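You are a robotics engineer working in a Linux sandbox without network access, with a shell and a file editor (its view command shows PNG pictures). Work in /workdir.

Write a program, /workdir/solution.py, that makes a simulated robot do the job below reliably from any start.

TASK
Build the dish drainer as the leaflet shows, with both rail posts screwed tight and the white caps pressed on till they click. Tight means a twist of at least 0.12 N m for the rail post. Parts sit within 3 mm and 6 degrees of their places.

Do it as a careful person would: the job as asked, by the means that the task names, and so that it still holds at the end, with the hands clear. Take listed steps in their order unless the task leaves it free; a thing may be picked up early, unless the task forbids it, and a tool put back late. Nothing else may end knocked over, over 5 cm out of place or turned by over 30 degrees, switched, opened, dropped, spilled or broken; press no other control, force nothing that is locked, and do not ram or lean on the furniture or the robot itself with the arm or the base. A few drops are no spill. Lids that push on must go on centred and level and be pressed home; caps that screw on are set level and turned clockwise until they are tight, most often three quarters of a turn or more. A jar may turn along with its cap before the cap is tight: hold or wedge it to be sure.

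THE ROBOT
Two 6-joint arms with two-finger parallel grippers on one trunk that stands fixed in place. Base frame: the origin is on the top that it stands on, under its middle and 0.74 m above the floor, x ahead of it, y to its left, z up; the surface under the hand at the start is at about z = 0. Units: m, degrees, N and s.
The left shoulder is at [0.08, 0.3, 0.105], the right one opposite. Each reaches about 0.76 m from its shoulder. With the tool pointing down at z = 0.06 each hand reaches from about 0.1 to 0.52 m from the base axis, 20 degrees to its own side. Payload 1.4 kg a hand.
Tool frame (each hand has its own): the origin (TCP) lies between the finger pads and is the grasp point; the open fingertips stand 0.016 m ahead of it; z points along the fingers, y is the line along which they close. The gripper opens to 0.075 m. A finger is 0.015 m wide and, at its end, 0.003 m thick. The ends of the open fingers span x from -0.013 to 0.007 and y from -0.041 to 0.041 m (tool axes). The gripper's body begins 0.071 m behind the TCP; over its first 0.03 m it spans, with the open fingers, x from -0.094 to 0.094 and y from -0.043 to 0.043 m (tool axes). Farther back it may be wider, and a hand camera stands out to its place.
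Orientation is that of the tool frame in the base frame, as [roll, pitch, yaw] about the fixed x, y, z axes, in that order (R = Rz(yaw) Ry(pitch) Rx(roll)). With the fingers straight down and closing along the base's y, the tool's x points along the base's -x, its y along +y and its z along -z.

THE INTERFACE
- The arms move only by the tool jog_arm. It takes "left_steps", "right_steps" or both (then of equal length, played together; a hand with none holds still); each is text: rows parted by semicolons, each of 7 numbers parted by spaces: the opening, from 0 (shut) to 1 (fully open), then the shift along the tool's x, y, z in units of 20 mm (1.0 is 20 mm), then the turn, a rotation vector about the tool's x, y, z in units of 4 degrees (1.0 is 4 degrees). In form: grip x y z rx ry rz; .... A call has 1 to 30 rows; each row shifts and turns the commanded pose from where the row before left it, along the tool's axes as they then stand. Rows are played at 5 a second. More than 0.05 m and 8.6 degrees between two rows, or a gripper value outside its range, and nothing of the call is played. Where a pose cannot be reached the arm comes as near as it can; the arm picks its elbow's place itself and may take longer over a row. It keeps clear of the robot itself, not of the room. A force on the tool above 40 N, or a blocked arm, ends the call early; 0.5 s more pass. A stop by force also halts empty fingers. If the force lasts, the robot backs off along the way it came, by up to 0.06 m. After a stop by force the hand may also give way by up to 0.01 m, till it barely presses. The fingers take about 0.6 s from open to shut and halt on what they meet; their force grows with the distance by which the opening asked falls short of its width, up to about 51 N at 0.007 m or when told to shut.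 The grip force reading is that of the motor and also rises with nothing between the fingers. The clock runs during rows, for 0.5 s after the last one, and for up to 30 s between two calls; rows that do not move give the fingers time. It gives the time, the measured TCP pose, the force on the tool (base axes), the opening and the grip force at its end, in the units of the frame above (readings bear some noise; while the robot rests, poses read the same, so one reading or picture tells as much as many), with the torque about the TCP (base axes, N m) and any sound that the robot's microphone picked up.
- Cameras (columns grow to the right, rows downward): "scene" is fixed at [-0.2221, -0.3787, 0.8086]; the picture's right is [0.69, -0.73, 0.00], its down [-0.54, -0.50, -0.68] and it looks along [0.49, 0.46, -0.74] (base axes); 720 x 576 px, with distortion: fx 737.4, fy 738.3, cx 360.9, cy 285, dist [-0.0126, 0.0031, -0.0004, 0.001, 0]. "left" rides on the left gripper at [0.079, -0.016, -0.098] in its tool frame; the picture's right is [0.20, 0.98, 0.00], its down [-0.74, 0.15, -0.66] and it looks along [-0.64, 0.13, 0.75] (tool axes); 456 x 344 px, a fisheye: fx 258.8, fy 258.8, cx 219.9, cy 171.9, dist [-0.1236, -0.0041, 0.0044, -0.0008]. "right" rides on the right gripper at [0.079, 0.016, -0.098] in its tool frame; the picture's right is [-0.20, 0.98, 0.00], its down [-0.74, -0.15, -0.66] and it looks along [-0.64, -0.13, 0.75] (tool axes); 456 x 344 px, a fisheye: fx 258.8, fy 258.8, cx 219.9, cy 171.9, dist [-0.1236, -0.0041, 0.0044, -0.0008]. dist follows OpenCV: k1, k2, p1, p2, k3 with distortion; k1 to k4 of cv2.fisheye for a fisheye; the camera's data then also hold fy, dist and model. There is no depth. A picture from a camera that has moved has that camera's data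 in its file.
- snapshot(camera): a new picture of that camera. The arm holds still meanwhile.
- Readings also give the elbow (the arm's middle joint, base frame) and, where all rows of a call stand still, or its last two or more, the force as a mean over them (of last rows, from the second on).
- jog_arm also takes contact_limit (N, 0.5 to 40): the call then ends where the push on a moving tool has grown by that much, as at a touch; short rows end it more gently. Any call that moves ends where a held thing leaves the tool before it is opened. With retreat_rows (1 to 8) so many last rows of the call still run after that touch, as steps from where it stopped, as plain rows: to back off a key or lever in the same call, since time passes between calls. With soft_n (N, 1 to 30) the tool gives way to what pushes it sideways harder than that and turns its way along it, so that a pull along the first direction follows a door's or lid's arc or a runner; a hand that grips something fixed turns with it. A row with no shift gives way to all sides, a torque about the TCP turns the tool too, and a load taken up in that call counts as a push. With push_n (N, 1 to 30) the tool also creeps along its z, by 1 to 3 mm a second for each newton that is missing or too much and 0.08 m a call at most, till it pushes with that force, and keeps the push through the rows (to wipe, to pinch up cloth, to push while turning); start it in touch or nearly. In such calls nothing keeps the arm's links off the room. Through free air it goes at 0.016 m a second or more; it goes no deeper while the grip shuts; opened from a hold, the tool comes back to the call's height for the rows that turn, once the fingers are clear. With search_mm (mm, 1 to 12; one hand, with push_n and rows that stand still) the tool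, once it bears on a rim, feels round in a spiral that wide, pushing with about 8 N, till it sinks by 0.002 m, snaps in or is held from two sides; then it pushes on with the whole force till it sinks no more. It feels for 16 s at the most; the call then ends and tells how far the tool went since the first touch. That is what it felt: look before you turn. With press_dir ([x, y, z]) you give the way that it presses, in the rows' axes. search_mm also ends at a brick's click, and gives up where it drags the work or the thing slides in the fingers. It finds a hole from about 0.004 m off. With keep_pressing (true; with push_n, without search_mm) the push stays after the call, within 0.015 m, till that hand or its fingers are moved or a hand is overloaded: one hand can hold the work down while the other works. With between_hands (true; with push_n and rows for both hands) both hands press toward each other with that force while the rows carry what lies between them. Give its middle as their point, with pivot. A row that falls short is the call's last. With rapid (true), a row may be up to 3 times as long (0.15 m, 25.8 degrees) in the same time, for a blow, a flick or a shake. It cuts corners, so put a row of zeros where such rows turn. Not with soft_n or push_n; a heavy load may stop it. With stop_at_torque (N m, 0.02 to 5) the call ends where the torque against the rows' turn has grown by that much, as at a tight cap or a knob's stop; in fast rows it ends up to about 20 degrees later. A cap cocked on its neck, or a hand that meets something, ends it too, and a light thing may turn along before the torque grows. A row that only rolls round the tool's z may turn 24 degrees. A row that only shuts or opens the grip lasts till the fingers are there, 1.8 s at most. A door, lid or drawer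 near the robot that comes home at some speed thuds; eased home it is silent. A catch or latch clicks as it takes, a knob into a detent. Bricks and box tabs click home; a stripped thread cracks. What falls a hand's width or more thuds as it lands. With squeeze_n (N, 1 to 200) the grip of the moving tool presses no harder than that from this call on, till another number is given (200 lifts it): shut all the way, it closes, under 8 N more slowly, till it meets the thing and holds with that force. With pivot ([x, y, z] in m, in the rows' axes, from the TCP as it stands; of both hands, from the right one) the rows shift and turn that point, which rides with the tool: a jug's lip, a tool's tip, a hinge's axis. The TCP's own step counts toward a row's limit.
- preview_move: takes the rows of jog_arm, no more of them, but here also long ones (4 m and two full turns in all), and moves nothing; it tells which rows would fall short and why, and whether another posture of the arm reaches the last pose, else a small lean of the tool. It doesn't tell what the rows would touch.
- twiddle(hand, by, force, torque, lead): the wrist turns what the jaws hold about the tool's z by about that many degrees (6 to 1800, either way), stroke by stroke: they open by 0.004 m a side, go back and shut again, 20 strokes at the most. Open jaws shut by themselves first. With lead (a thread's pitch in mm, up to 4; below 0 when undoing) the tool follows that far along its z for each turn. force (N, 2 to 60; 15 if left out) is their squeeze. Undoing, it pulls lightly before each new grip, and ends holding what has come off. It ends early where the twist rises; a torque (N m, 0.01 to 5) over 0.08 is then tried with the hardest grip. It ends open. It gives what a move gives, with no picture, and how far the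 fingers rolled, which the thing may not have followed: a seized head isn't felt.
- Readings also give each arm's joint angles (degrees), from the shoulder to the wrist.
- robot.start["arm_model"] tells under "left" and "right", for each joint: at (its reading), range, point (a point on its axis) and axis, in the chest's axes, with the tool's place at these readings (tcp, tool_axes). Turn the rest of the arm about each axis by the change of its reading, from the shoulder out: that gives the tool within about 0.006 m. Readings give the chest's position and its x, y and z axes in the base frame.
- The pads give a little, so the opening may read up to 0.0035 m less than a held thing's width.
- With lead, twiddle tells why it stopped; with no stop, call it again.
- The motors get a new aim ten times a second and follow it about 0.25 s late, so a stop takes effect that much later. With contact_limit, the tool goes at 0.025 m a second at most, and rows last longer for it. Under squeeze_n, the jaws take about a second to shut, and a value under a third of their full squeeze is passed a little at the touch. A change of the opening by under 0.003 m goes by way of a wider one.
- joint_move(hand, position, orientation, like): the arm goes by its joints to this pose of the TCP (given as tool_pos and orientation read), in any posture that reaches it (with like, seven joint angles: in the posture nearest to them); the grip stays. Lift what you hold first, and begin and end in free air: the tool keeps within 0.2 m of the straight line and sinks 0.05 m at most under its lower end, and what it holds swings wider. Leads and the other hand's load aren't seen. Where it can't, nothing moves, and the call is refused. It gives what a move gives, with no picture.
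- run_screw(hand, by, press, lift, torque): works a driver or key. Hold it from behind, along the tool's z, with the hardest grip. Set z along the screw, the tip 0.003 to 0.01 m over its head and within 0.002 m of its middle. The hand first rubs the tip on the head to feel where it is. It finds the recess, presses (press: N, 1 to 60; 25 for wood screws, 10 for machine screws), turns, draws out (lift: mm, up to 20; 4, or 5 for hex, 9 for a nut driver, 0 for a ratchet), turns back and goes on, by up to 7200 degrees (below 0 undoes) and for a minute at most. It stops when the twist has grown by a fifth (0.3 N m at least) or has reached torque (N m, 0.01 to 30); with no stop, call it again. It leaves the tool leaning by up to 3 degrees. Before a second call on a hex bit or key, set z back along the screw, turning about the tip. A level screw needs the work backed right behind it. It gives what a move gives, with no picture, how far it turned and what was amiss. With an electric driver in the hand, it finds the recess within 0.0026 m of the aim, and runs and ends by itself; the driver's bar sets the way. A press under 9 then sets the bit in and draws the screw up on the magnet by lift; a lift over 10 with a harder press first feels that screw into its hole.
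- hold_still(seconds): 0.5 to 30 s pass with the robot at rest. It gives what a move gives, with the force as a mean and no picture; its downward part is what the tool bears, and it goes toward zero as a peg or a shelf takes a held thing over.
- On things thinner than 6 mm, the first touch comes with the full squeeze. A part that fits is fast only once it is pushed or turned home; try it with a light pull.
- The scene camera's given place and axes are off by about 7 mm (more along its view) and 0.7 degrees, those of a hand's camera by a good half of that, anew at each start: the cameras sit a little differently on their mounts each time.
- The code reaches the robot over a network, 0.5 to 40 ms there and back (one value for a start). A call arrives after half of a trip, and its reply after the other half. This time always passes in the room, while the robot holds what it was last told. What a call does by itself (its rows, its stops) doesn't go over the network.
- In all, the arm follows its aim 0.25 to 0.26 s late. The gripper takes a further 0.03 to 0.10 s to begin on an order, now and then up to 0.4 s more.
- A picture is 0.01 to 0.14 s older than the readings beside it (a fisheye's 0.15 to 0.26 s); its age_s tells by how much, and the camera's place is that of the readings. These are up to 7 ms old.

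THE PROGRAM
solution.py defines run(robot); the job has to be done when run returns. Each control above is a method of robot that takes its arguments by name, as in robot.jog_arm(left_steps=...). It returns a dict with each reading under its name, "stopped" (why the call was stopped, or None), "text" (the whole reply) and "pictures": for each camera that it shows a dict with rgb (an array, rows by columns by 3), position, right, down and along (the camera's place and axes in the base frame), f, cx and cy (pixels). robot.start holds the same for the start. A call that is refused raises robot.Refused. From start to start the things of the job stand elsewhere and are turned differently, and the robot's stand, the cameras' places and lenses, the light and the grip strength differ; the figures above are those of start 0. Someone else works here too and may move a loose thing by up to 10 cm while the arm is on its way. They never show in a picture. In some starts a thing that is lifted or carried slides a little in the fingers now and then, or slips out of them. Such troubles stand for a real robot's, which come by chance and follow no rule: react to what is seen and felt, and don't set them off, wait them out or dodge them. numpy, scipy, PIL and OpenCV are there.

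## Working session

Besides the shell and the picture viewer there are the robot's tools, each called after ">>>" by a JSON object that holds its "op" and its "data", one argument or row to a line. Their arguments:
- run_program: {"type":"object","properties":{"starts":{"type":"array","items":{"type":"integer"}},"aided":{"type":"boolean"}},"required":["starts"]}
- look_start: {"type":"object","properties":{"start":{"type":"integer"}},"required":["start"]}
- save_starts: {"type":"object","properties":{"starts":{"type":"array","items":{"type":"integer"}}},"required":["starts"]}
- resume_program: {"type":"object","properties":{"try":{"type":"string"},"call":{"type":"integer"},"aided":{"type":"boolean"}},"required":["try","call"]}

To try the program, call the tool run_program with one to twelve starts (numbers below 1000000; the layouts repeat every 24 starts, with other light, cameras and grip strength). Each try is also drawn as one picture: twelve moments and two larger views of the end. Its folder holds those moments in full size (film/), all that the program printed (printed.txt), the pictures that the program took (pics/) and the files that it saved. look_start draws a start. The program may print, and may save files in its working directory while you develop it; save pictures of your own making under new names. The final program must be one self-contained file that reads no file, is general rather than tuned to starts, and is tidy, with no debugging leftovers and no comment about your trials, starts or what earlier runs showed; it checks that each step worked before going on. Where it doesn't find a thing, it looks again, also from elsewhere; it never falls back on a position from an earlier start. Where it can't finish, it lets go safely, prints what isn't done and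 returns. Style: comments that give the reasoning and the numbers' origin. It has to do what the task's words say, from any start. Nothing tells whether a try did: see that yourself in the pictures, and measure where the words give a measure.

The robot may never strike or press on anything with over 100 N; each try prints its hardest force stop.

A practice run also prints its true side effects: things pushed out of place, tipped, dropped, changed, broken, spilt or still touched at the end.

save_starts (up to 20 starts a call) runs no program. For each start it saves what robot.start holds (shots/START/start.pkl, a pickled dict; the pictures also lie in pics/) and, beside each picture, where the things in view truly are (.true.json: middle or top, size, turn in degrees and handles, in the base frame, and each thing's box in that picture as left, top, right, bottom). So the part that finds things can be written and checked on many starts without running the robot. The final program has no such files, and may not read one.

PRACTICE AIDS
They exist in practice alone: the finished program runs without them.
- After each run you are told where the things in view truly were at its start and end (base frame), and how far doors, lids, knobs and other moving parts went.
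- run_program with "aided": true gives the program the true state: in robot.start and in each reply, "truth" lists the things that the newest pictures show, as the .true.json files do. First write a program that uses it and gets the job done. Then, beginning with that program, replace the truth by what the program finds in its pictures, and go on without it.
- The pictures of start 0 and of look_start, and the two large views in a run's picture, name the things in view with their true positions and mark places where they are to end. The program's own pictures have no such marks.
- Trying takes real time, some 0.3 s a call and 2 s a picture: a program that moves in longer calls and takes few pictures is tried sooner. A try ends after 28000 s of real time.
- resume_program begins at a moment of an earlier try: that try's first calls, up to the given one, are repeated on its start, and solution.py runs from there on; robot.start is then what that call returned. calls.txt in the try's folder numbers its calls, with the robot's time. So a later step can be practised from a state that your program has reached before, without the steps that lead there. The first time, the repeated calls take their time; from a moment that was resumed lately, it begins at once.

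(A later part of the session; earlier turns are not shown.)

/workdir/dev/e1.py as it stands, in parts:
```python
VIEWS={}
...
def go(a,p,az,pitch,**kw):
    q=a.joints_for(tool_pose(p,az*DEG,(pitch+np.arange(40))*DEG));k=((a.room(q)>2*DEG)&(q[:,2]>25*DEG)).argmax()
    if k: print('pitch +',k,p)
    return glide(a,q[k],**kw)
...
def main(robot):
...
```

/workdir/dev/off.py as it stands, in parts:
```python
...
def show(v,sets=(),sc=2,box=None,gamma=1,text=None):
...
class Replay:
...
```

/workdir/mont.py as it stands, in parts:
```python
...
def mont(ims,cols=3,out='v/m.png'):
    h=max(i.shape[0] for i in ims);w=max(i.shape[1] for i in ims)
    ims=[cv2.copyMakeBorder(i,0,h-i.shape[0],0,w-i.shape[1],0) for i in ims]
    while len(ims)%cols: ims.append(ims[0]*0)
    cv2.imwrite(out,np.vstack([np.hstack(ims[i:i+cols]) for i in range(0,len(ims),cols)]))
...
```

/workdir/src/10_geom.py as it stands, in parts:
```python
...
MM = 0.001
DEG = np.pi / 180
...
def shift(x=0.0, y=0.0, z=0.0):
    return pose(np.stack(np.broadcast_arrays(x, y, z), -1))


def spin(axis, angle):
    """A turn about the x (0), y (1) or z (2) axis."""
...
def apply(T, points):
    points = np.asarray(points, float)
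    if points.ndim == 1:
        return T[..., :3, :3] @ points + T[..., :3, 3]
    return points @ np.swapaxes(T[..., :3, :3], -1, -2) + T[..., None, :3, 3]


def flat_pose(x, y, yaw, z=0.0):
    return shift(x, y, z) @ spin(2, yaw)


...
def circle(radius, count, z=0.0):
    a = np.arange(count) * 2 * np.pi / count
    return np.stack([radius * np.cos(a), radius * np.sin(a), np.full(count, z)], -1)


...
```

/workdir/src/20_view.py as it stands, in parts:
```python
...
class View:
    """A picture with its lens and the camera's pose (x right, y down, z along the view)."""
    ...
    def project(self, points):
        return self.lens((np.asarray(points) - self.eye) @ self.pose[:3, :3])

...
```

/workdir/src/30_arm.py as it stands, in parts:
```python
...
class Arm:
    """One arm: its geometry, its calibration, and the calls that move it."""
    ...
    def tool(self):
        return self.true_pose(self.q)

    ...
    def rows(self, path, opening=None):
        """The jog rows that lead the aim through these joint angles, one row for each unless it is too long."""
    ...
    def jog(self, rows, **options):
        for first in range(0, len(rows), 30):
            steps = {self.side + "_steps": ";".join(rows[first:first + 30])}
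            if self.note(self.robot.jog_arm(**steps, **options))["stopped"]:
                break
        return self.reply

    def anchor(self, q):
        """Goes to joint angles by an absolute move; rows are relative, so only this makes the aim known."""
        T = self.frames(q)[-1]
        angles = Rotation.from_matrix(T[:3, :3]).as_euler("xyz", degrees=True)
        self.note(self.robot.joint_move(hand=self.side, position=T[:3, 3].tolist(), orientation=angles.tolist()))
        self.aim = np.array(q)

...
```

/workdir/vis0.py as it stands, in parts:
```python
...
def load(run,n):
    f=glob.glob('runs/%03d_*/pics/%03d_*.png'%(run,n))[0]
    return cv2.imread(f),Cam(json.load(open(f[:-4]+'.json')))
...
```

```bash
cd /workdir; cat build.sh dev/logwrap.py dev/off.py dev/e1.py mont.py
```

```text
#!/bin/sh
cd /workdir; if [ -n "$1" ]; then cat src/*.py dev/logwrap.py "$@" > solution.py; else cat src/*.py > solution.py; fi; python3 -m py_compile solution.py


import pickle, time, sys, os
np.set_printoptions(precision=2, suppress=True, linewidth=200)
class Logged:
    def __init__(s, robot):
        s.r = robot; s.start = robot.start; s.Refused = robot.Refused
        s.log = [('start', {}, {k: v for k, v in robot.start.items() if k != 'pictures'})]
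    def __getattr__(s, name):
        def call(**kw):
            try: r = getattr(s.r, name)(**kw)
            except s.Refused as e:
                s.log.append((name, kw, str(e))); raise
            s.log.append((name, kw, {k: v for k, v in r.items() if k != 'pictures'}))
            return r
        return call
    def save(s): pickle.dump(s.log, open('log.pkl', 'wb'))
def run(robot):
    r = Logged(robot); out = sys.stdout; sys.stdout = open('out.txt', 'w', buffering=1)
    try: main(r)
    finally: r.save(); sys.stdout.close(); sys.stdout = out
import glob,json,pickle,sys,os,time
sys.path.insert(0,'/workdir')
for _f in sorted(glob.glob('/workdir/src/*.py')): exec(compile(open(_f).read(),_f,'exec'))
from mont import mont
np.set_printoptions(precision=2,suppress=True,linewidth=200)
STARTS=[i for i in range(24) if i not in(18,21)]
def pic(f):
    d=json.load(open(f[:-4]+'.json'));d['rgb']=cv2.imread(f)[...,::-1].copy();return d
def rundir(run): return glob.glob('/workdir/runs/%03d_*'%run)[0]
def rpic(run,n): return pic(glob.glob(rundir(run)+'/pics/%03d_*.png'%n)[0])
def spic(s,c): return pic(f'/workdir/shots/{s}/pics/000_{c}.png')
def show(v,sets=(),sc=2,box=None,gamma=1,text=None):
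    im=(255*(np.clip(v.rgb[...,::-1],0,255)/255)**gamma).astype(np.uint8);o=np.zeros(2)
    if box is not None:
        x0,y0,x1,y1=[int(b) for b in box];im=cv2.copyMakeBorder(im,300,300,300,300,0)[y0+300:y1+300,x0+300:x1+300];o=np.array([x0,y0])
    im=cv2.resize(im,None,fx=sc,fy=sc,interpolation=cv2.INTER_CUBIC)
    for pts,col in zip(sets,[(0,255,0),(0,0,255),(255,255,0),(255,0,255),(0,255,255),(255,0,0)]*9):
        for p in np.reshape(pts,(-1,2)):
            if np.all(np.abs(p)<3000): cv2.circle(im,tuple(int(round(c*16)) for c in((p-o+.5)*sc-.5)),16,col,-1,cv2.LINE_AA,4)
    if v.fisheye: im=im[::-1,::-1].copy()
    if text: cv2.putText(im,str(text),(3,14),0,0.5,(0,255,255),1)
    return im
class End(BaseException): pass
class Replay:
    class Refused(Exception): pass
    def __init__(s,run,upto=10**9):
        d=rundir(run);s.all=pickle.load(open(d+'/log.pkl','rb'));s.log=s.all[:1];s.upto=upto
        fs=sorted(glob.glob(d+'/pics/*.png'),key=lambda f:int(os.path.basename(f).split('_')[0]))
        s.start=dict(s.all[0][2],pictures={f.split('_')[-1][:-4]:pic(f) for f in fs if os.path.basename(f).startswith('000_')})
        s.fs=[f for f in fs if not os.path.basename(f).startswith('000_')]
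    def __getattr__(s,name):
        if name.startswith('__'): raise AttributeError(name)
        def call(**kw):
            if len(s.log)>=min(len(s.all),s.upto+1): raise End()
            e=s.all[len(s.log)];s.log.append(e);assert e[0]==name,(len(s.log),e[0],name)
            if isinstance(e[2],str): raise s.Refused(e[2])
            return dict(e[2],pictures={kw['camera']:pic(s.fs.pop(0))} if name=='snapshot' else {})
        return call
VIEWS={}
def glide(a,q,opening=None,still=3,step=0.03):
    T0,T1=a.frames(a.aim)[-1],a.frames(q)[-1];d=inverse(T0)@T1
    n=int(max(norm(d[:3,3])/step,norm(turn_of(d))/(6*DEG)))+1
    assert a.room(q)>0,(q/DEG)
    return a.jog(a.rows(list(np.linspace(a.aim,q,n+1)[1:])+[q]*still,opening))
def go(a,p,az,pitch,**kw):
    q=a.joints_for(tool_pose(p,az*DEG,(pitch+np.arange(40))*DEG));k=((a.room(q)>2*DEG)&(q[:,2]>25*DEG)).argmax()
    if k: print('pitch +',k,p)
    return glide(a,q[k],**kw)
def rep(a,t=''): print(len(a.robot.log)-1,t,'tool',a.tool[:3,3]*1000,'aim',a.true_pose(a.aim)[:3,3]*1000,'dq',(a.q-a.aim)/DEG,'F',a.force,a.reply[a.side+'_wrist_torque'],'w',a.width,a.reply['stopped'])
def setup(robot):
    arms=[Arm(robot,h) for h in('left','right')];L,R=arms
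    for a in arms:
        print(a.find_mount(robot.start['pictures'][a.side]))
        go(a,a.tool[:3,3]+[0,0,0.04],0,5,still=0)
        go(a,a.tool[:3,3]+[0,0,0.06],0,20,still=0)
    cal=None
    for a,P in((L,[((.36,.2,.2),-20,15),((.33,.1,.13),10,0),((.36,0.02,.18),20,22),((.3,.16,.12),-50,10),((.43,.2,.12),-20,20),((.43,.03,.12),-20,25)]),(R,[((.25,-.1,.23),50,20),((.28,.02,.15),40,10),((.35,0.06,.2),70,25),((.33,.08,.17),10,20),((.42,.02,.18),40,25)])):
        a.anchor(a.aim)
        for p,az,pi in P:
            go(a,p,az,pi,opening=0.03);v=a.look();T,n=match_holes(v)
            if cal is None: cal=Calibration(arms,flat_pose(.385,.076,-91*DEG));cal.doubt[-3:,-3:]=np.diag([1e-4,1e-4,.3*DEG])**2
            T,info,hits=fit_board(v,T if n>=8 else cal.board);T=cal.update(v,T,info);print(n,hits.mean(),cal.surprise,(inverse(cal.board)@T)[:3,3]*1000)
            VIEWS.setdefault('board',[]).append(v)
        if a is L: go(L,(.33,.15,.18),-20,15,still=0);go(L,(.3,.3,.2),0,15,still=0)
    return L,R,cal
def main(robot):
    L,R,cal=setup(robot)
    def shot(a,name,p,az,pi,**kw): go(a,p,az,pi,**kw);VIEWS.setdefault(name,[]).append(a.look())
    go(R,(.35,0,.23),40,25,still=0)
    shot(R,'rh',(.34,-.12,.22),0,20,opening=.075);shot(R,'rh',(.36,-.22,.22),40,20);go(R,(.25,-.22,.21),40,20,still=0);shot(R,'rh',(.26,-.22,.13),40,15);shot(R,'rh',(.26,-.12,.13),-20,15)
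    shot(R,'cup',(.08,-.13,.14),110,10);shot(R,'cup',(.1,-.1,.14),150,10)
    shot(R,'cap',(.2,-.1,.1),55,5);shot(R,'cap',(.2,-.1,.05),55,20);shot(R,'cap',(.2,-.1,.05),0,20)
    go(R,(.25,-.25,.18),20,10)
    shot(L,'lh',(.33,.36,.16),10,10,opening=.075);shot(L,'lh',(.3,.33,.15),50,10);shot(L,'lh',(.4,.37,.14),10,20)
    go(L,(.27,.27,.16),-20,10,still=0)
    shot(L,'rail',(.245,.14,.1),-90,5);shot(L,'rail',(.24,.11,.08),0,5)
    print(robot.preview_move(left_steps='1 0 0 1 0 0 0; 1 0 0 -12 0 0 0')['text'])
    for az,pi in((-50,0),(-50,35),(-110,30)):
        go(L,(.2,.14,.05),az,pi,opening=0)
        for z in (.03,.02,.01,0,-.01,-.02,-.03): go(L,(.2,.14,z),az,pi,step=.004);rep(L,(az,pi))
        go(L,(.2,.14,.05),az,pi)
    go(L,(.34,.265,.14),-5,5);go(L,(.37,.265,.03),-5,5)
    for y in(.25,.24,.235,.23,.225,.22,.21): go(L,(.37,y,.03),-5,5,step=.004);rep(L,'push')
    go(L,(.37,.265,.03),-5,5);go(L,(.34,.265,.14),-5,5)
import cv2,sys,glob,numpy as np,os
def mont(ims,cols=3,out='v/m.png'):
    h=max(i.shape[0] for i in ims);w=max(i.shape[1] for i in ims)
    ims=[cv2.copyMakeBorder(i,0,h-i.shape[0],0,w-i.shape[1],0) for i in ims]
    while len(ims)%cols: ims.append(ims[0]*0)
    cv2.imwrite(out,np.vstack([np.hstack(ims[i:i+cols]) for i in range(0,len(ims),cols)]))
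if __name__=='__main__':
    run=glob.glob('runs/%03d_*'%int(sys.argv[1]))[0]; sc=float(sys.argv[2]); cols=int(sys.argv[3])
    ims=[]
    for a in sys.argv[4:]:
        if '-' in a: lo,hi=map(int,a.split('-'))
        else: lo=hi=int(a)
        for f in sorted(glob.glob(run+'/pics/*.png')):
            n=int(os.path.basename(f).split('_')[0])
            if lo<=n<=hi:
                im=cv2.imread(f)
                if 'scene' in f: im=cv2.resize(im,(430,344),interpolation=cv2.INTER_AREA) if sc<1.6 else cv2.resize(im,None,fx=0.6*sc,fy=0.6*sc)
                else: im=im[::-1,::-1]
                if not('scene' in f and sc>=1.6): im=cv2.resize(im,None,fx=sc,fy=sc,interpolation=cv2.INTER_CUBIC if sc>1 else cv2.INTER_AREA)
                cv2.putText(im,os.path.basename(f)[:-4],(3,14),0,0.5,(0,255,255),1)
                ims.append(im)
    mont(ims,cols)
```

View /workdir/start0/pics/000_scene.png

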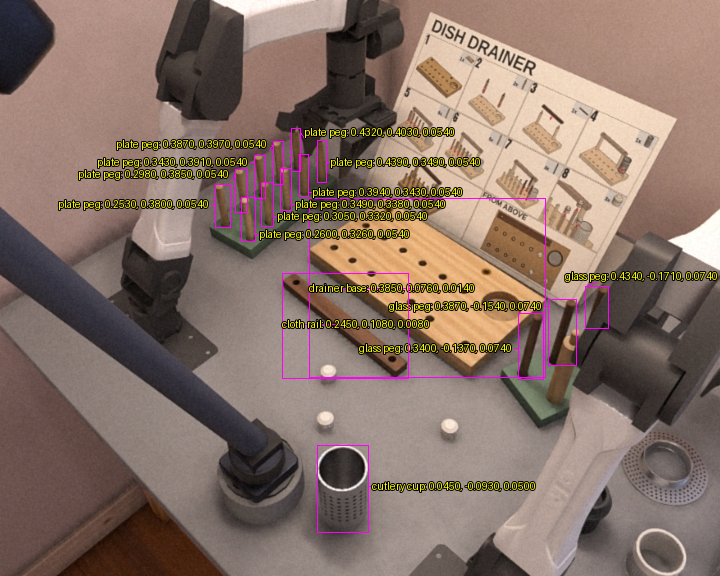

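```bash
cd /workdir; cat > /tmp/a.py <<'E'
exec(open('dev/off.py').read());exec(open('dev/e1.py').read())
import io,contextlib
r=Replay(8)
with contextlib.redirect_stdout(io.StringIO()):
    try: main(r)
    except End: pass
V={k:[dict(rgb=v.rgb.astype(np.uint8),pose=v.pose,open=v.open,f=v.focal,c=v.centre,dist=v.dist) for v in vs] for k,vs in VIEWS.items()}
pickle.dump(V,open('dev/v8.pkl','wb'))
mont([show(v,sc=1,text=k+str(i)) for k in('rh','cup','lh','rail') for i,v in enumerate(VIEWS[k])],4)
E
python3 /tmp/a.py; ls shots/0 shots/0/pics; cat shots/0/pics/000_scene.true.json | head -c 1500
```

```text
shots/0:
pics
start.pkl

shots/0/pics:
000_left.json
000_left.png
000_left.true.json
000_right.json
000_right.png
000_right.true.json
000_scene.json
000_scene.png
000_scene.true.json
{"time_s": 0.0, "things": [{"name": "drainer base", "centre": [0.385, 0.076, 0.014], "size": [0.32, 0.17, 0.028], "yaw": -91.0, "tilt": 0, "foot_top_z": [0.0, 0.028], "box": [309, 198, 545, 377]}, {"name": "plate peg", "centre": [0.253, 0.38, 0.054], "size": [0.012, 0.012, 0.095], "yaw": -83.0, "tilt": 0, "foot_top_z": [0.006, 0.101], "box": [215, 184, 230, 227]}, {"name": "plate peg", "centre": [0.298, 0.385, 0.054], "size": [0.012, 0.012, 0.095], "yaw": -83.0, "tilt": 0, "foot_top_z": [0.006, 0.101], "box": [235, 169, 247, 212]}, {"name": "plate peg", "centre": [0.343, 0.391, 0.054], "size": [0.012, 0.012, 0.095], "yaw": -83.0, "tilt": 0, "foot_top_z": [0.006, 0.101], "box": [254, 155, 265, 198]}, {"name": "plate peg", "centre": [0.387, 0.397, 0.054], "size": [0.012, 0.012, 0.095], "yaw": -83.0, "tilt": 0, "foot_top_z": [0.006, 0.101], "box": [273, 141, 283, 184]}, {"name": "plate peg", "centre": [0.432, 0.403, 0.054], "size": [0.012, 0.012, 0.095], "yaw": -83.0, "tilt": 0, "foot_top_z": [0.006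, 0.101], "box": [291, 128, 300, 171]}, {"name": "plate peg", "centre": [0.26, 0.326, 0.054], "size": [0.012, 0.012, 0.095], "yaw": -83.0, "tilt": 0, "foot_top_z": [0.006, 0.101], "box": [241, 197, 255, 241]}, {"name": "plate peg", "centre": [0.305, 0.332, 0.054], "size": [0.012, 0.012, 0.095], "yaw": -83.0, "tilt": 0, "foot_top_z": [0.006, 0.101], "box": [261, 182, 273, 226]}, {"name": "plate peg", "centre": [0.349, 0.338, 0.054], "size": [0.012, 0.012, 0.095], "yaw": -83.0, "tilt": 
```

View /workdir/v/m.png

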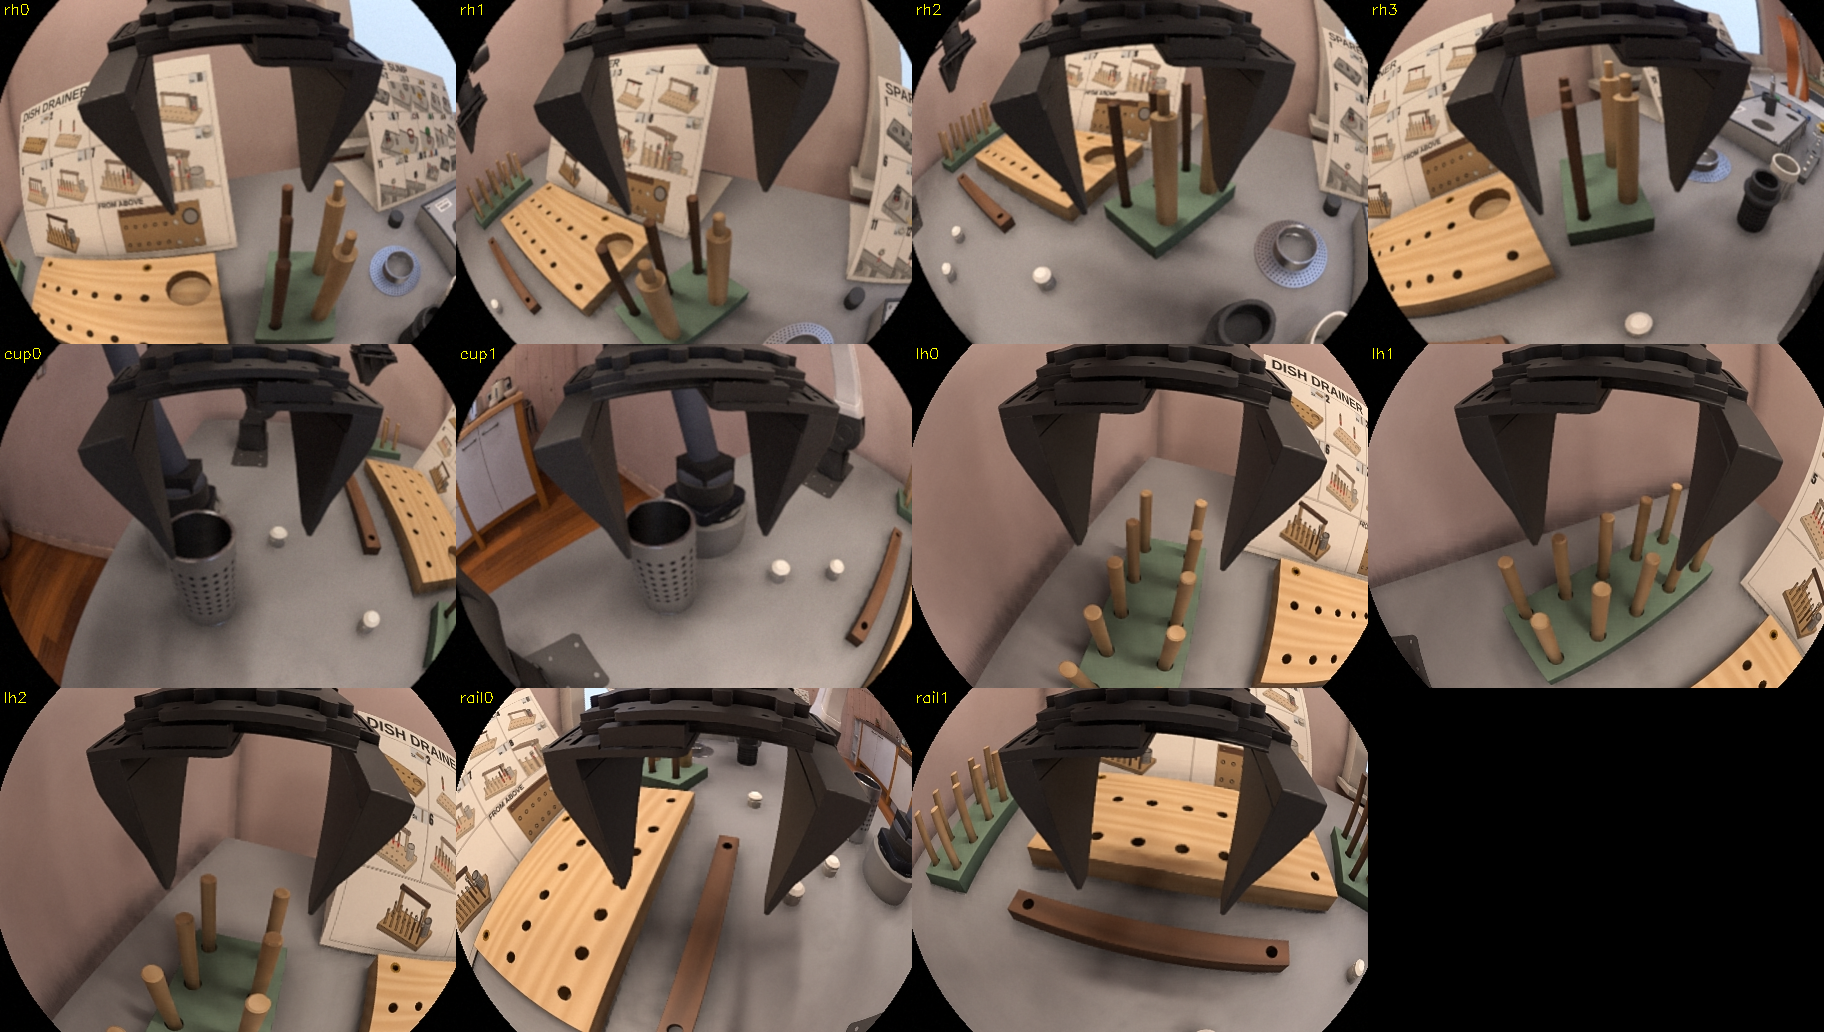

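```bash
cd /workdir; cat >> dev/off.py <<'E'
def v8():
    V=pickle.load(open('/workdir/dev/v8.pkl','rb'));out={}
    for k,vs in V.items():
        for i,d in enumerate(vs):
            P=d['pose'];v=View(dict(rgb=d['rgb'],f=d['f'][0],fy=d['f'][1],cx=d['c'][0],cy=d['c'][1],model='fisheye',dist=d['dist'],right=P[:3,0],down=P[:3,1],along=P[:3,2],position=P[:3,3]));v.open=d['open'];out[k+str(i)]=v
    return out
def ortho(v,T,u,w,res=0.25,step=10,gamma=0.8):
    """picture of plane T (x right,y up) over ranges u,w in mm"""
    us=np.arange(u[0],u[1],res);ws=np.arange(w[1],w[0],-res)
    P=np.stack(np.broadcast_arrays(us[None],ws[:,None],0.),-1)*MM
    px=v.project(apply(T,P.reshape(-1,3))).reshape(len(ws),len(us),2).astype(np.float32)
    im=cv2.remap(v.rgb,px[...,0],px[...,1],cv2.INTER_CUBIC)[...,::-1];im=(255*(np.clip(im,0,255)/255)**gamma).astype(np.uint8).copy()
    if step:
        for a in range(int(np.ceil(u[0]/step))*step,int(u[1]),step):
            x=int(round((a-u[0])/res))
            if (a//step)%2==0: cv2.putText(im,str(a),(x-8,10),0,0.35,(0,255,255),1)
            for b in range(int(np.ceil(w[0]/step))*step,int(w[1]),step):
                y=int(round((w[1]-b)/res));cv2.circle(im,(x,y),1,(255,255,0),-1)
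                if (b//step)%2==0: cv2.putText(im,str(b),(0,y+4),0,0.35,(0,255,255),1)
    return im
E
cat > /tmp/a.py <<'E'
exec(open('dev/off.py').read())
V=v8()
H=flat_pose(.387,-.154,np.arctan2(-34,94))
ims=[ortho(V[k],H@shift(z=z*MM),(-100,100),(-100,40),0.4) for z in (25,30) for k in('rh0','rh1','rh2','rh3')]
mont(ims,4)
E
python3 /tmp/a.py
```

```text
(no output)
```

View /workdir/v/m.png

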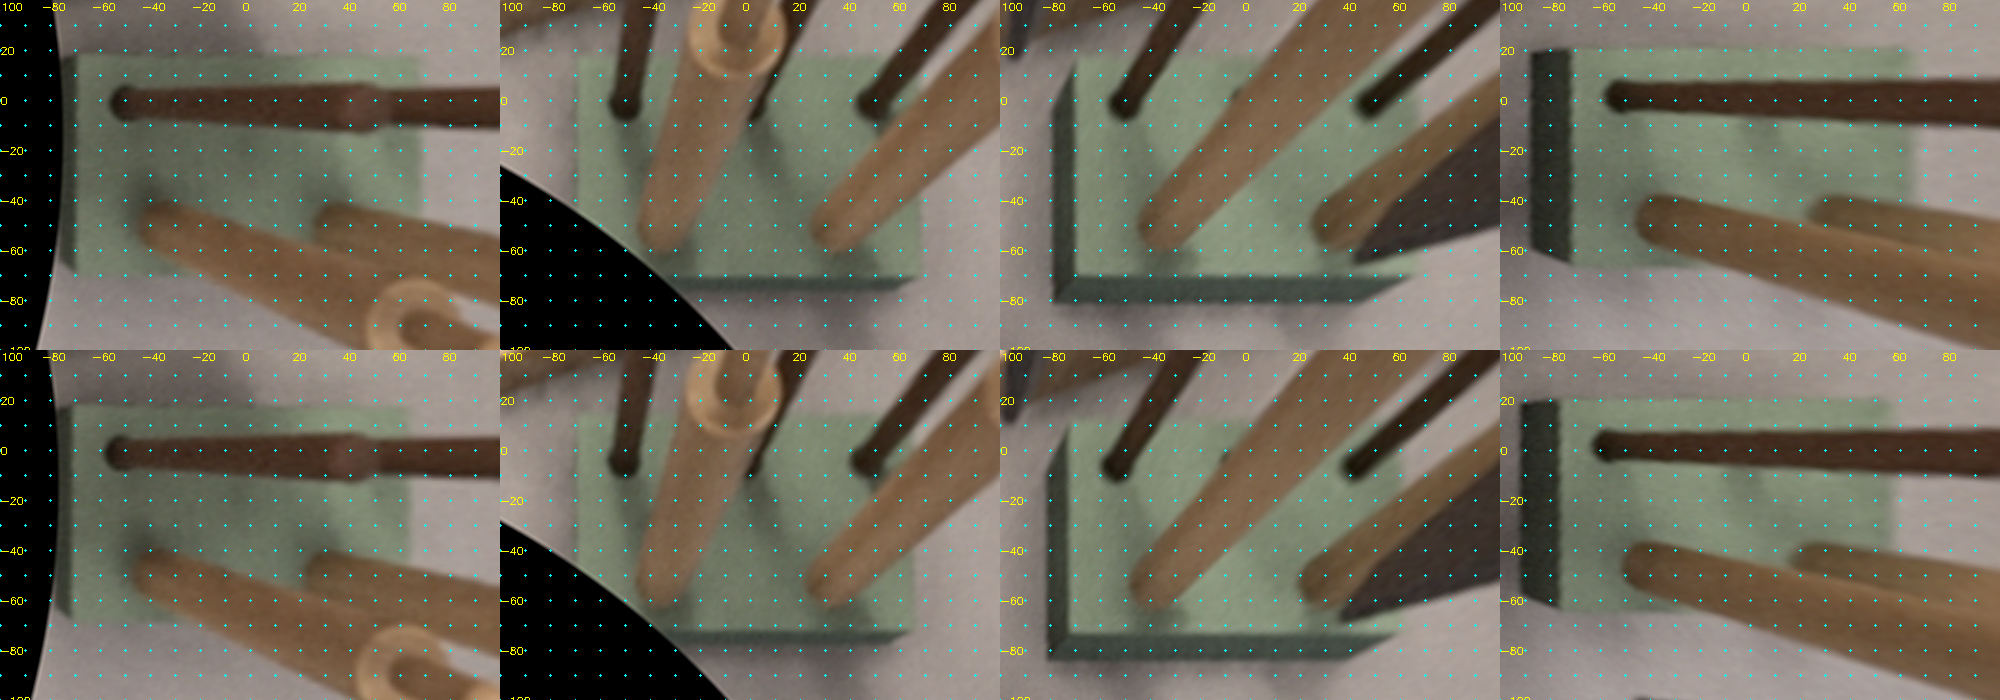

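```bash
cd /workdir; cat > /tmp/a.py <<'E'
exec(open('dev/off.py').read())
V=v8()
H=flat_pose(.387,-.154,np.arctan2(-34,94))
def side(v,p,u,w,res,step=10):
    d=p-v.eye;az=np.arctan2(d[1],d[0])
    return ortho(v,flat_pose(p[0],p[1],az-np.pi/2)@spin(0,np.pi/2),u,w,res,step)
ims=[side(V[k],apply(H,np.array([x,-.05,0])),(-30,30),(0,180),0.25) for k in('rh1','rh2','rh3') for x in(-.035,.035)]
ims+=[side(V[k],apply(H,np.array([-.05,0,0])),(-30,30),(0,180),0.25) for k in('rh2','rh3')]
mont(ims,8)
mont([show(V[k],sc=1.4) for k in('cap0','cap1','cap2')]+[ortho(V[k],flat_pose(.346,.3645,7*DEG,.024),(-130,130),(-60,60),0.4) for k in('lh0','lh1')]+[ortho(V['rail1'],flat_pose(.245,.108,-90*DEG,.016),(-130,130),(-60,60),0.4)],3,'v/m2.png')
E
python3 /tmp/a.py
```

```text
(no output)
```

View /workdir/v/m.png

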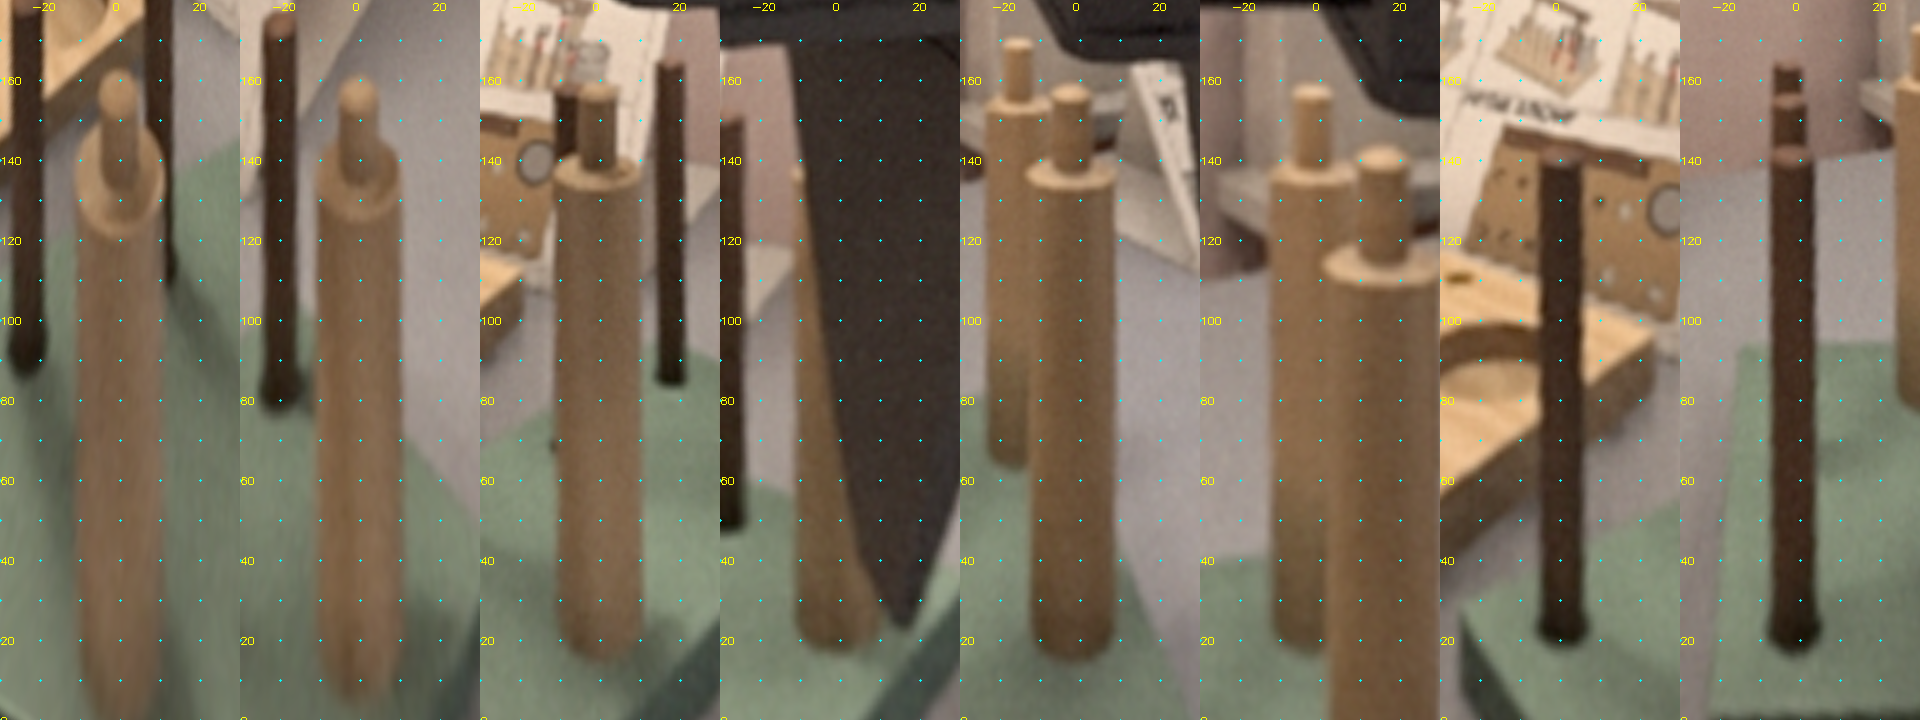

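View /workdir/v/m2.png

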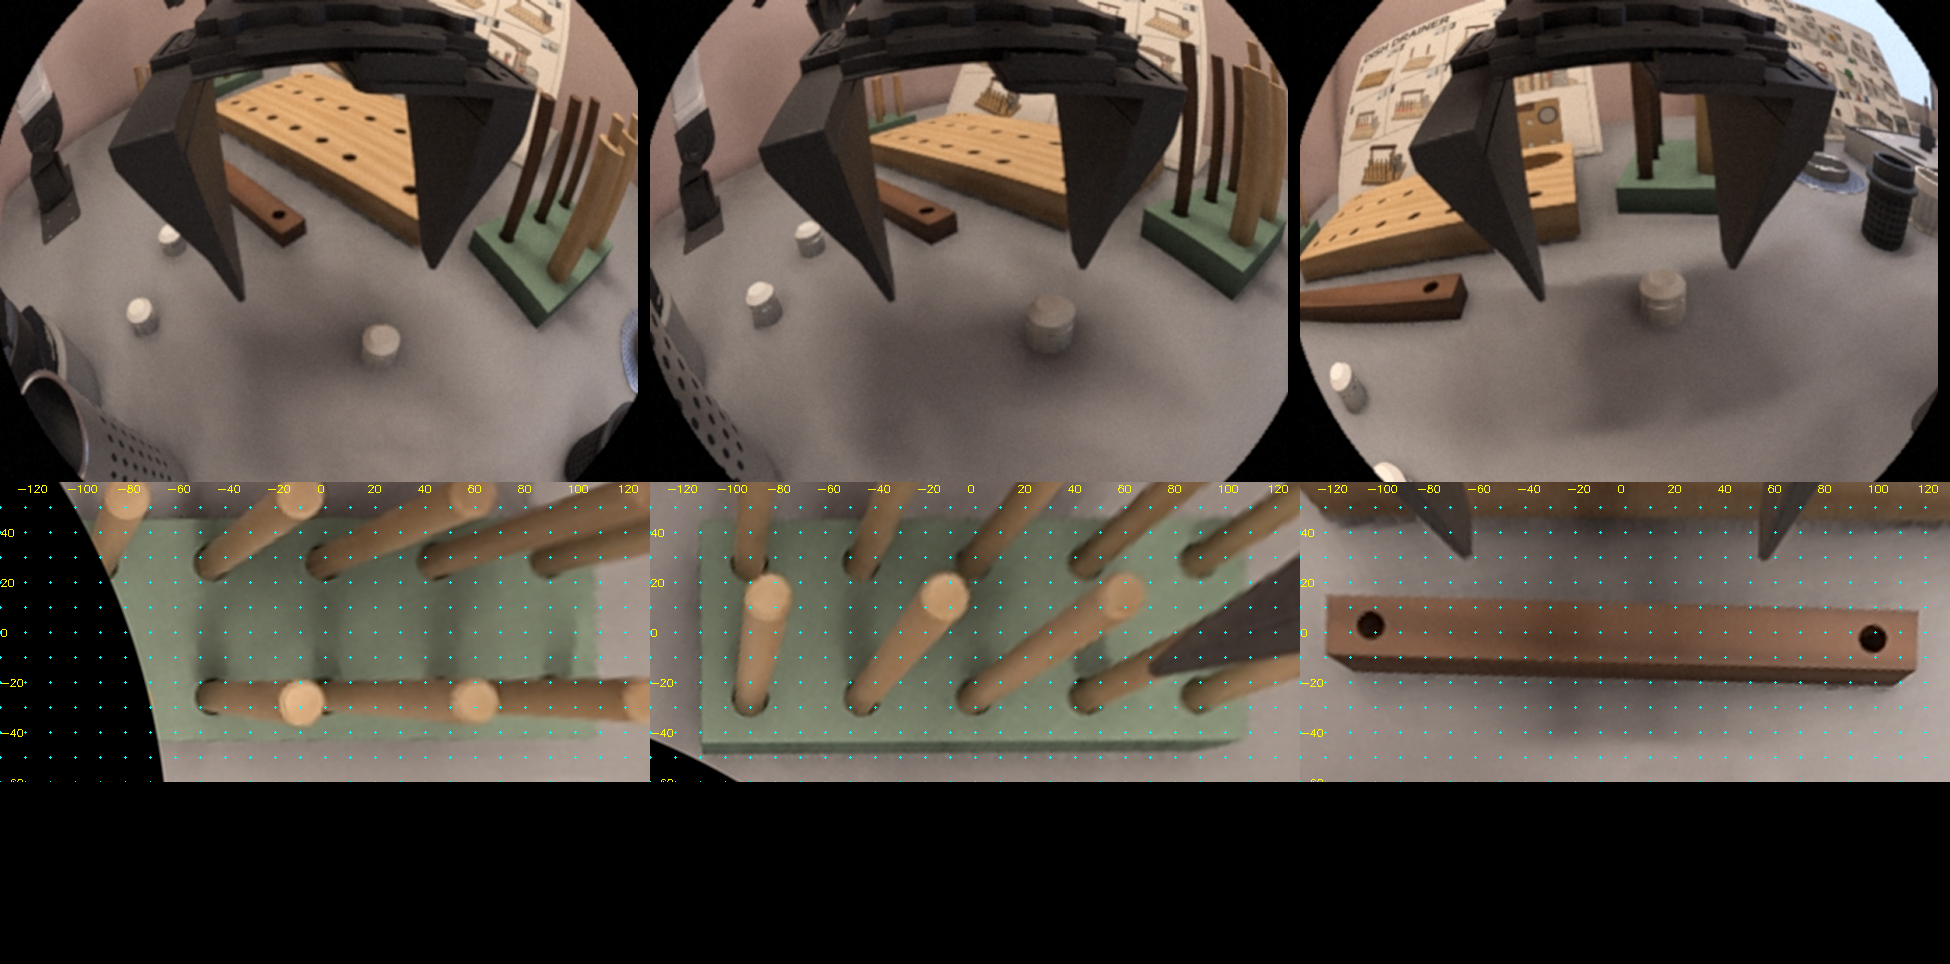

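```bash
cd /workdir
sed -n '/^VIEWS/,/return L,R,cal/p' dev/e1.py > dev/h.py
cat > dev/e2.py <<'E'
def main(robot):
    L=Arm(robot,'left');rng=np.random.default_rng(0)
    go(L,L.tool[:3,3]+[0,0,0.04],0,5,still=0);go(L,L.tool[:3,3]+[0,0,0.06],0,20,still=0);L.anchor(L.aim)
    rec=[]
    for p,az,pi in(((.3,.2,.15),-20,30),((.4,.02,.15),-20,40)):
        go(L,p,az,pi);q0=L.aim.copy();s=np.array([.5,1,-1,1,1,1])
        for amt,n in [(3,3),(0,3),(.1,1),(.1,1),(.1,1),(0,1),(.3,1),(0,1),(0,1),(.05,1),(.05,1),(1,1),(0,1),(0,1)]+[(-.4,1)]*9+[(0,3),(-.1,1),(-.1,1),(-2,1),(0,1),(0,1),(3,1),(0,1),(0,1),(-3,1),(0,1),(0,1)]:
            L.jog(L.rows(np.linspace(L.aim,L.aim+s*amt*DEG,n+1)[1:]))
            print(amt,n,(L.q-q0)/DEG*np.sign(s),(L.aim-L.q)/DEG*np.sign(s),L.reply['clock'])
E
./build.sh dev/h.py dev/e2.py
```

```text
(no output)
```

>>> {"op": "run_program", "data": {
  "starts": [0,24],
  "aided": true
}}

```text
start 0: the program ran to its end; ended at 61 s after 75 calls; force stops 0; side effects: none; picture: runs/009_start0/film.png
truly, at the start (base frame, m): drainer base middle [0.385, 0.076, 0.014], turned -91.0 degrees; plate peg middle [0.253, 0.38, 0.054], turned -83.0 degrees; plate peg middle [0.298, 0.385, 0.054], turned -83.0 degrees; plate peg middle [0.343, 0.391, 0.054], turned -83.0 degrees; plate peg middle [0.387, 0.397, 0.054], turned -83.0 degrees; plate peg middle [0.432, 0.403, 0.054], turned -83.0 degrees; plate peg middle [0.26, 0.326, 0.054], turned -83.0 degrees; plate peg middle [0.305, 0.332, 0.054], turned -83.0 degrees; plate peg middle [0.349, 0.338, 0.054], turned -83.0 degrees; plate peg middle [0.394, 0.343, 0.054], turned -83.0 degrees; plate peg middle [0.439, 0.349, 0.054], turned -83.0 degrees; glass peg middle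 [0.34, -0.137, 0.074], turned -110.0 degrees; glass peg middle [0.387, -0.154, 0.074], turned -110.0 degrees; glass peg middle [0.434, -0.171, 0.074], turned -110.0 degrees; cloth rail middle [0.245, 0.108, 0.008], turned -92.0 degrees; cutlery cup middle [0.045, -0.093, 0.05], turned 99.0 degrees
truly, at the end (base frame, m): drainer base middle [0.385, 0.076, 0.014], turned -91.0 degrees; plate peg middle [0.253, 0.38, 0.054], turned -83.0 degrees; plate peg middle [0.298, 0.385, 0.054], turned -83.0 degrees; plate peg middle [0.343, 0.391, 0.054], turned -83.0 degrees; plate peg middle [0.387, 0.397, 0.054], turned -83.0 degrees; plate peg middle [0.432, 0.403, 0.054], turned -83.0 degrees; plate peg middle [0.26, 0.326, 0.054], turned -83.0 degrees; plate peg middle [0.305, 0.332, 0.054], turned -83.0 degrees; plate peg middle [0.349, 0.338, 0.054], turned -83.0 degrees; plate peg middle [0.394, 0.343, 0.054], turned -83.0 degrees; plate peg middle [0.439, 0.349, 0.054], turned -83.0 degrees; glass peg middle [0.34, -0.137, 0.074], turned -110.0 degrees; glass peg middle [0.387, -0.154, 0.074], turned -110.0 degrees; glass peg middle [0.434, -0.171, 0.074], turned -110.0 degrees; cloth rail middle [0.245, 0.108, 0.008], turned -92.0 degrees; cutlery cup middle [0.045, -0.093, 0.05], turned 99.0 degrees

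start 24: the program ran to its end; ended at 61 s after 75 calls; force stops 0; side effects: none; picture: runs/009_start24/film.png
truly, at the start (base frame, m): drainer base middle [0.385, 0.076, 0.014], turned -91.0 degrees; plate peg middle [0.253, 0.38, 0.054], turned -83.0 degrees; plate peg middle [0.298, 0.385, 0.054], turned -83.0 degrees; plate peg middle [0.343, 0.391, 0.054], turned -83.0 degrees; plate peg middle [0.387, 0.397, 0.054], turned -83.0 degrees; plate peg middle [0.432, 0.403, 0.054], turned -83.0 degrees; plate peg middle [0.26, 0.326, 0.054], turned -83.0 degrees; plate peg middle [0.305, 0.332, 0.054], turned -83.0 degrees; plate peg middle [0.349, 0.338, 0.054], turned -83.0 degrees; plate peg middle [0.394, 0.343, 0.054], turned -83.0 degrees; plate peg middle [0.439, 0.349, 0.054], turned -83.0 degrees; glass peg middle [0.34, -0.137, 0.074], turned -110.0 degrees; glass peg middle [0.387, -0.154, 0.074], turned -110.0 degrees; glass peg middle [0.434, -0.171, 0.074], turned -110.0 degrees; cloth rail middle [0.245, 0.108, 0.008], turned -92.0 degrees; cutlery cup middle [0.045, -0.093, 0.05], turned 99.0 degrees
truly, at the end (base frame, m): drainer base middle [0.385, 0.076, 0.014], turned -91.0 degrees; plate peg middle [0.253, 0.38, 0.054], turned -83.0 degrees; plate peg middle [0.298, 0.385, 0.054], turned -83.0 degrees; plate peg middle [0.343, 0.391, 0.054], turned -83.0 degrees; plate peg middle [0.387, 0.397, 0.054], turned -83.0 degrees; plate peg middle [0.432, 0.403, 0.054], turned -83.0 degrees; plate peg middle [0.26, 0.326, 0.054], turned -83.0 degrees; plate peg middle [0.305, 0.332, 0.054], turned -83.0 degrees; plate peg middle [0.349, 0.338, 0.054], turned -83.0 degrees; plate peg middle [0.394, 0.343, 0.054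], turned -83.0 degrees; plate peg middle [0.439, 0.349, 0.054], turned -83.0 degrees; glass peg middle [0.34, -0.137, 0.074], turned -110.0 degrees; glass peg middle [0.387, -0.154, 0.074], turned -110.0 degrees; glass peg middle [0.434, -0.171, 0.074], turned -110.0 degrees; cloth rail middle [0.245, 0.108, 0.008], turned -92.0 degrees; cutlery cup middle [0.045, -0.093, 0.05], turned 99.0 degrees
```

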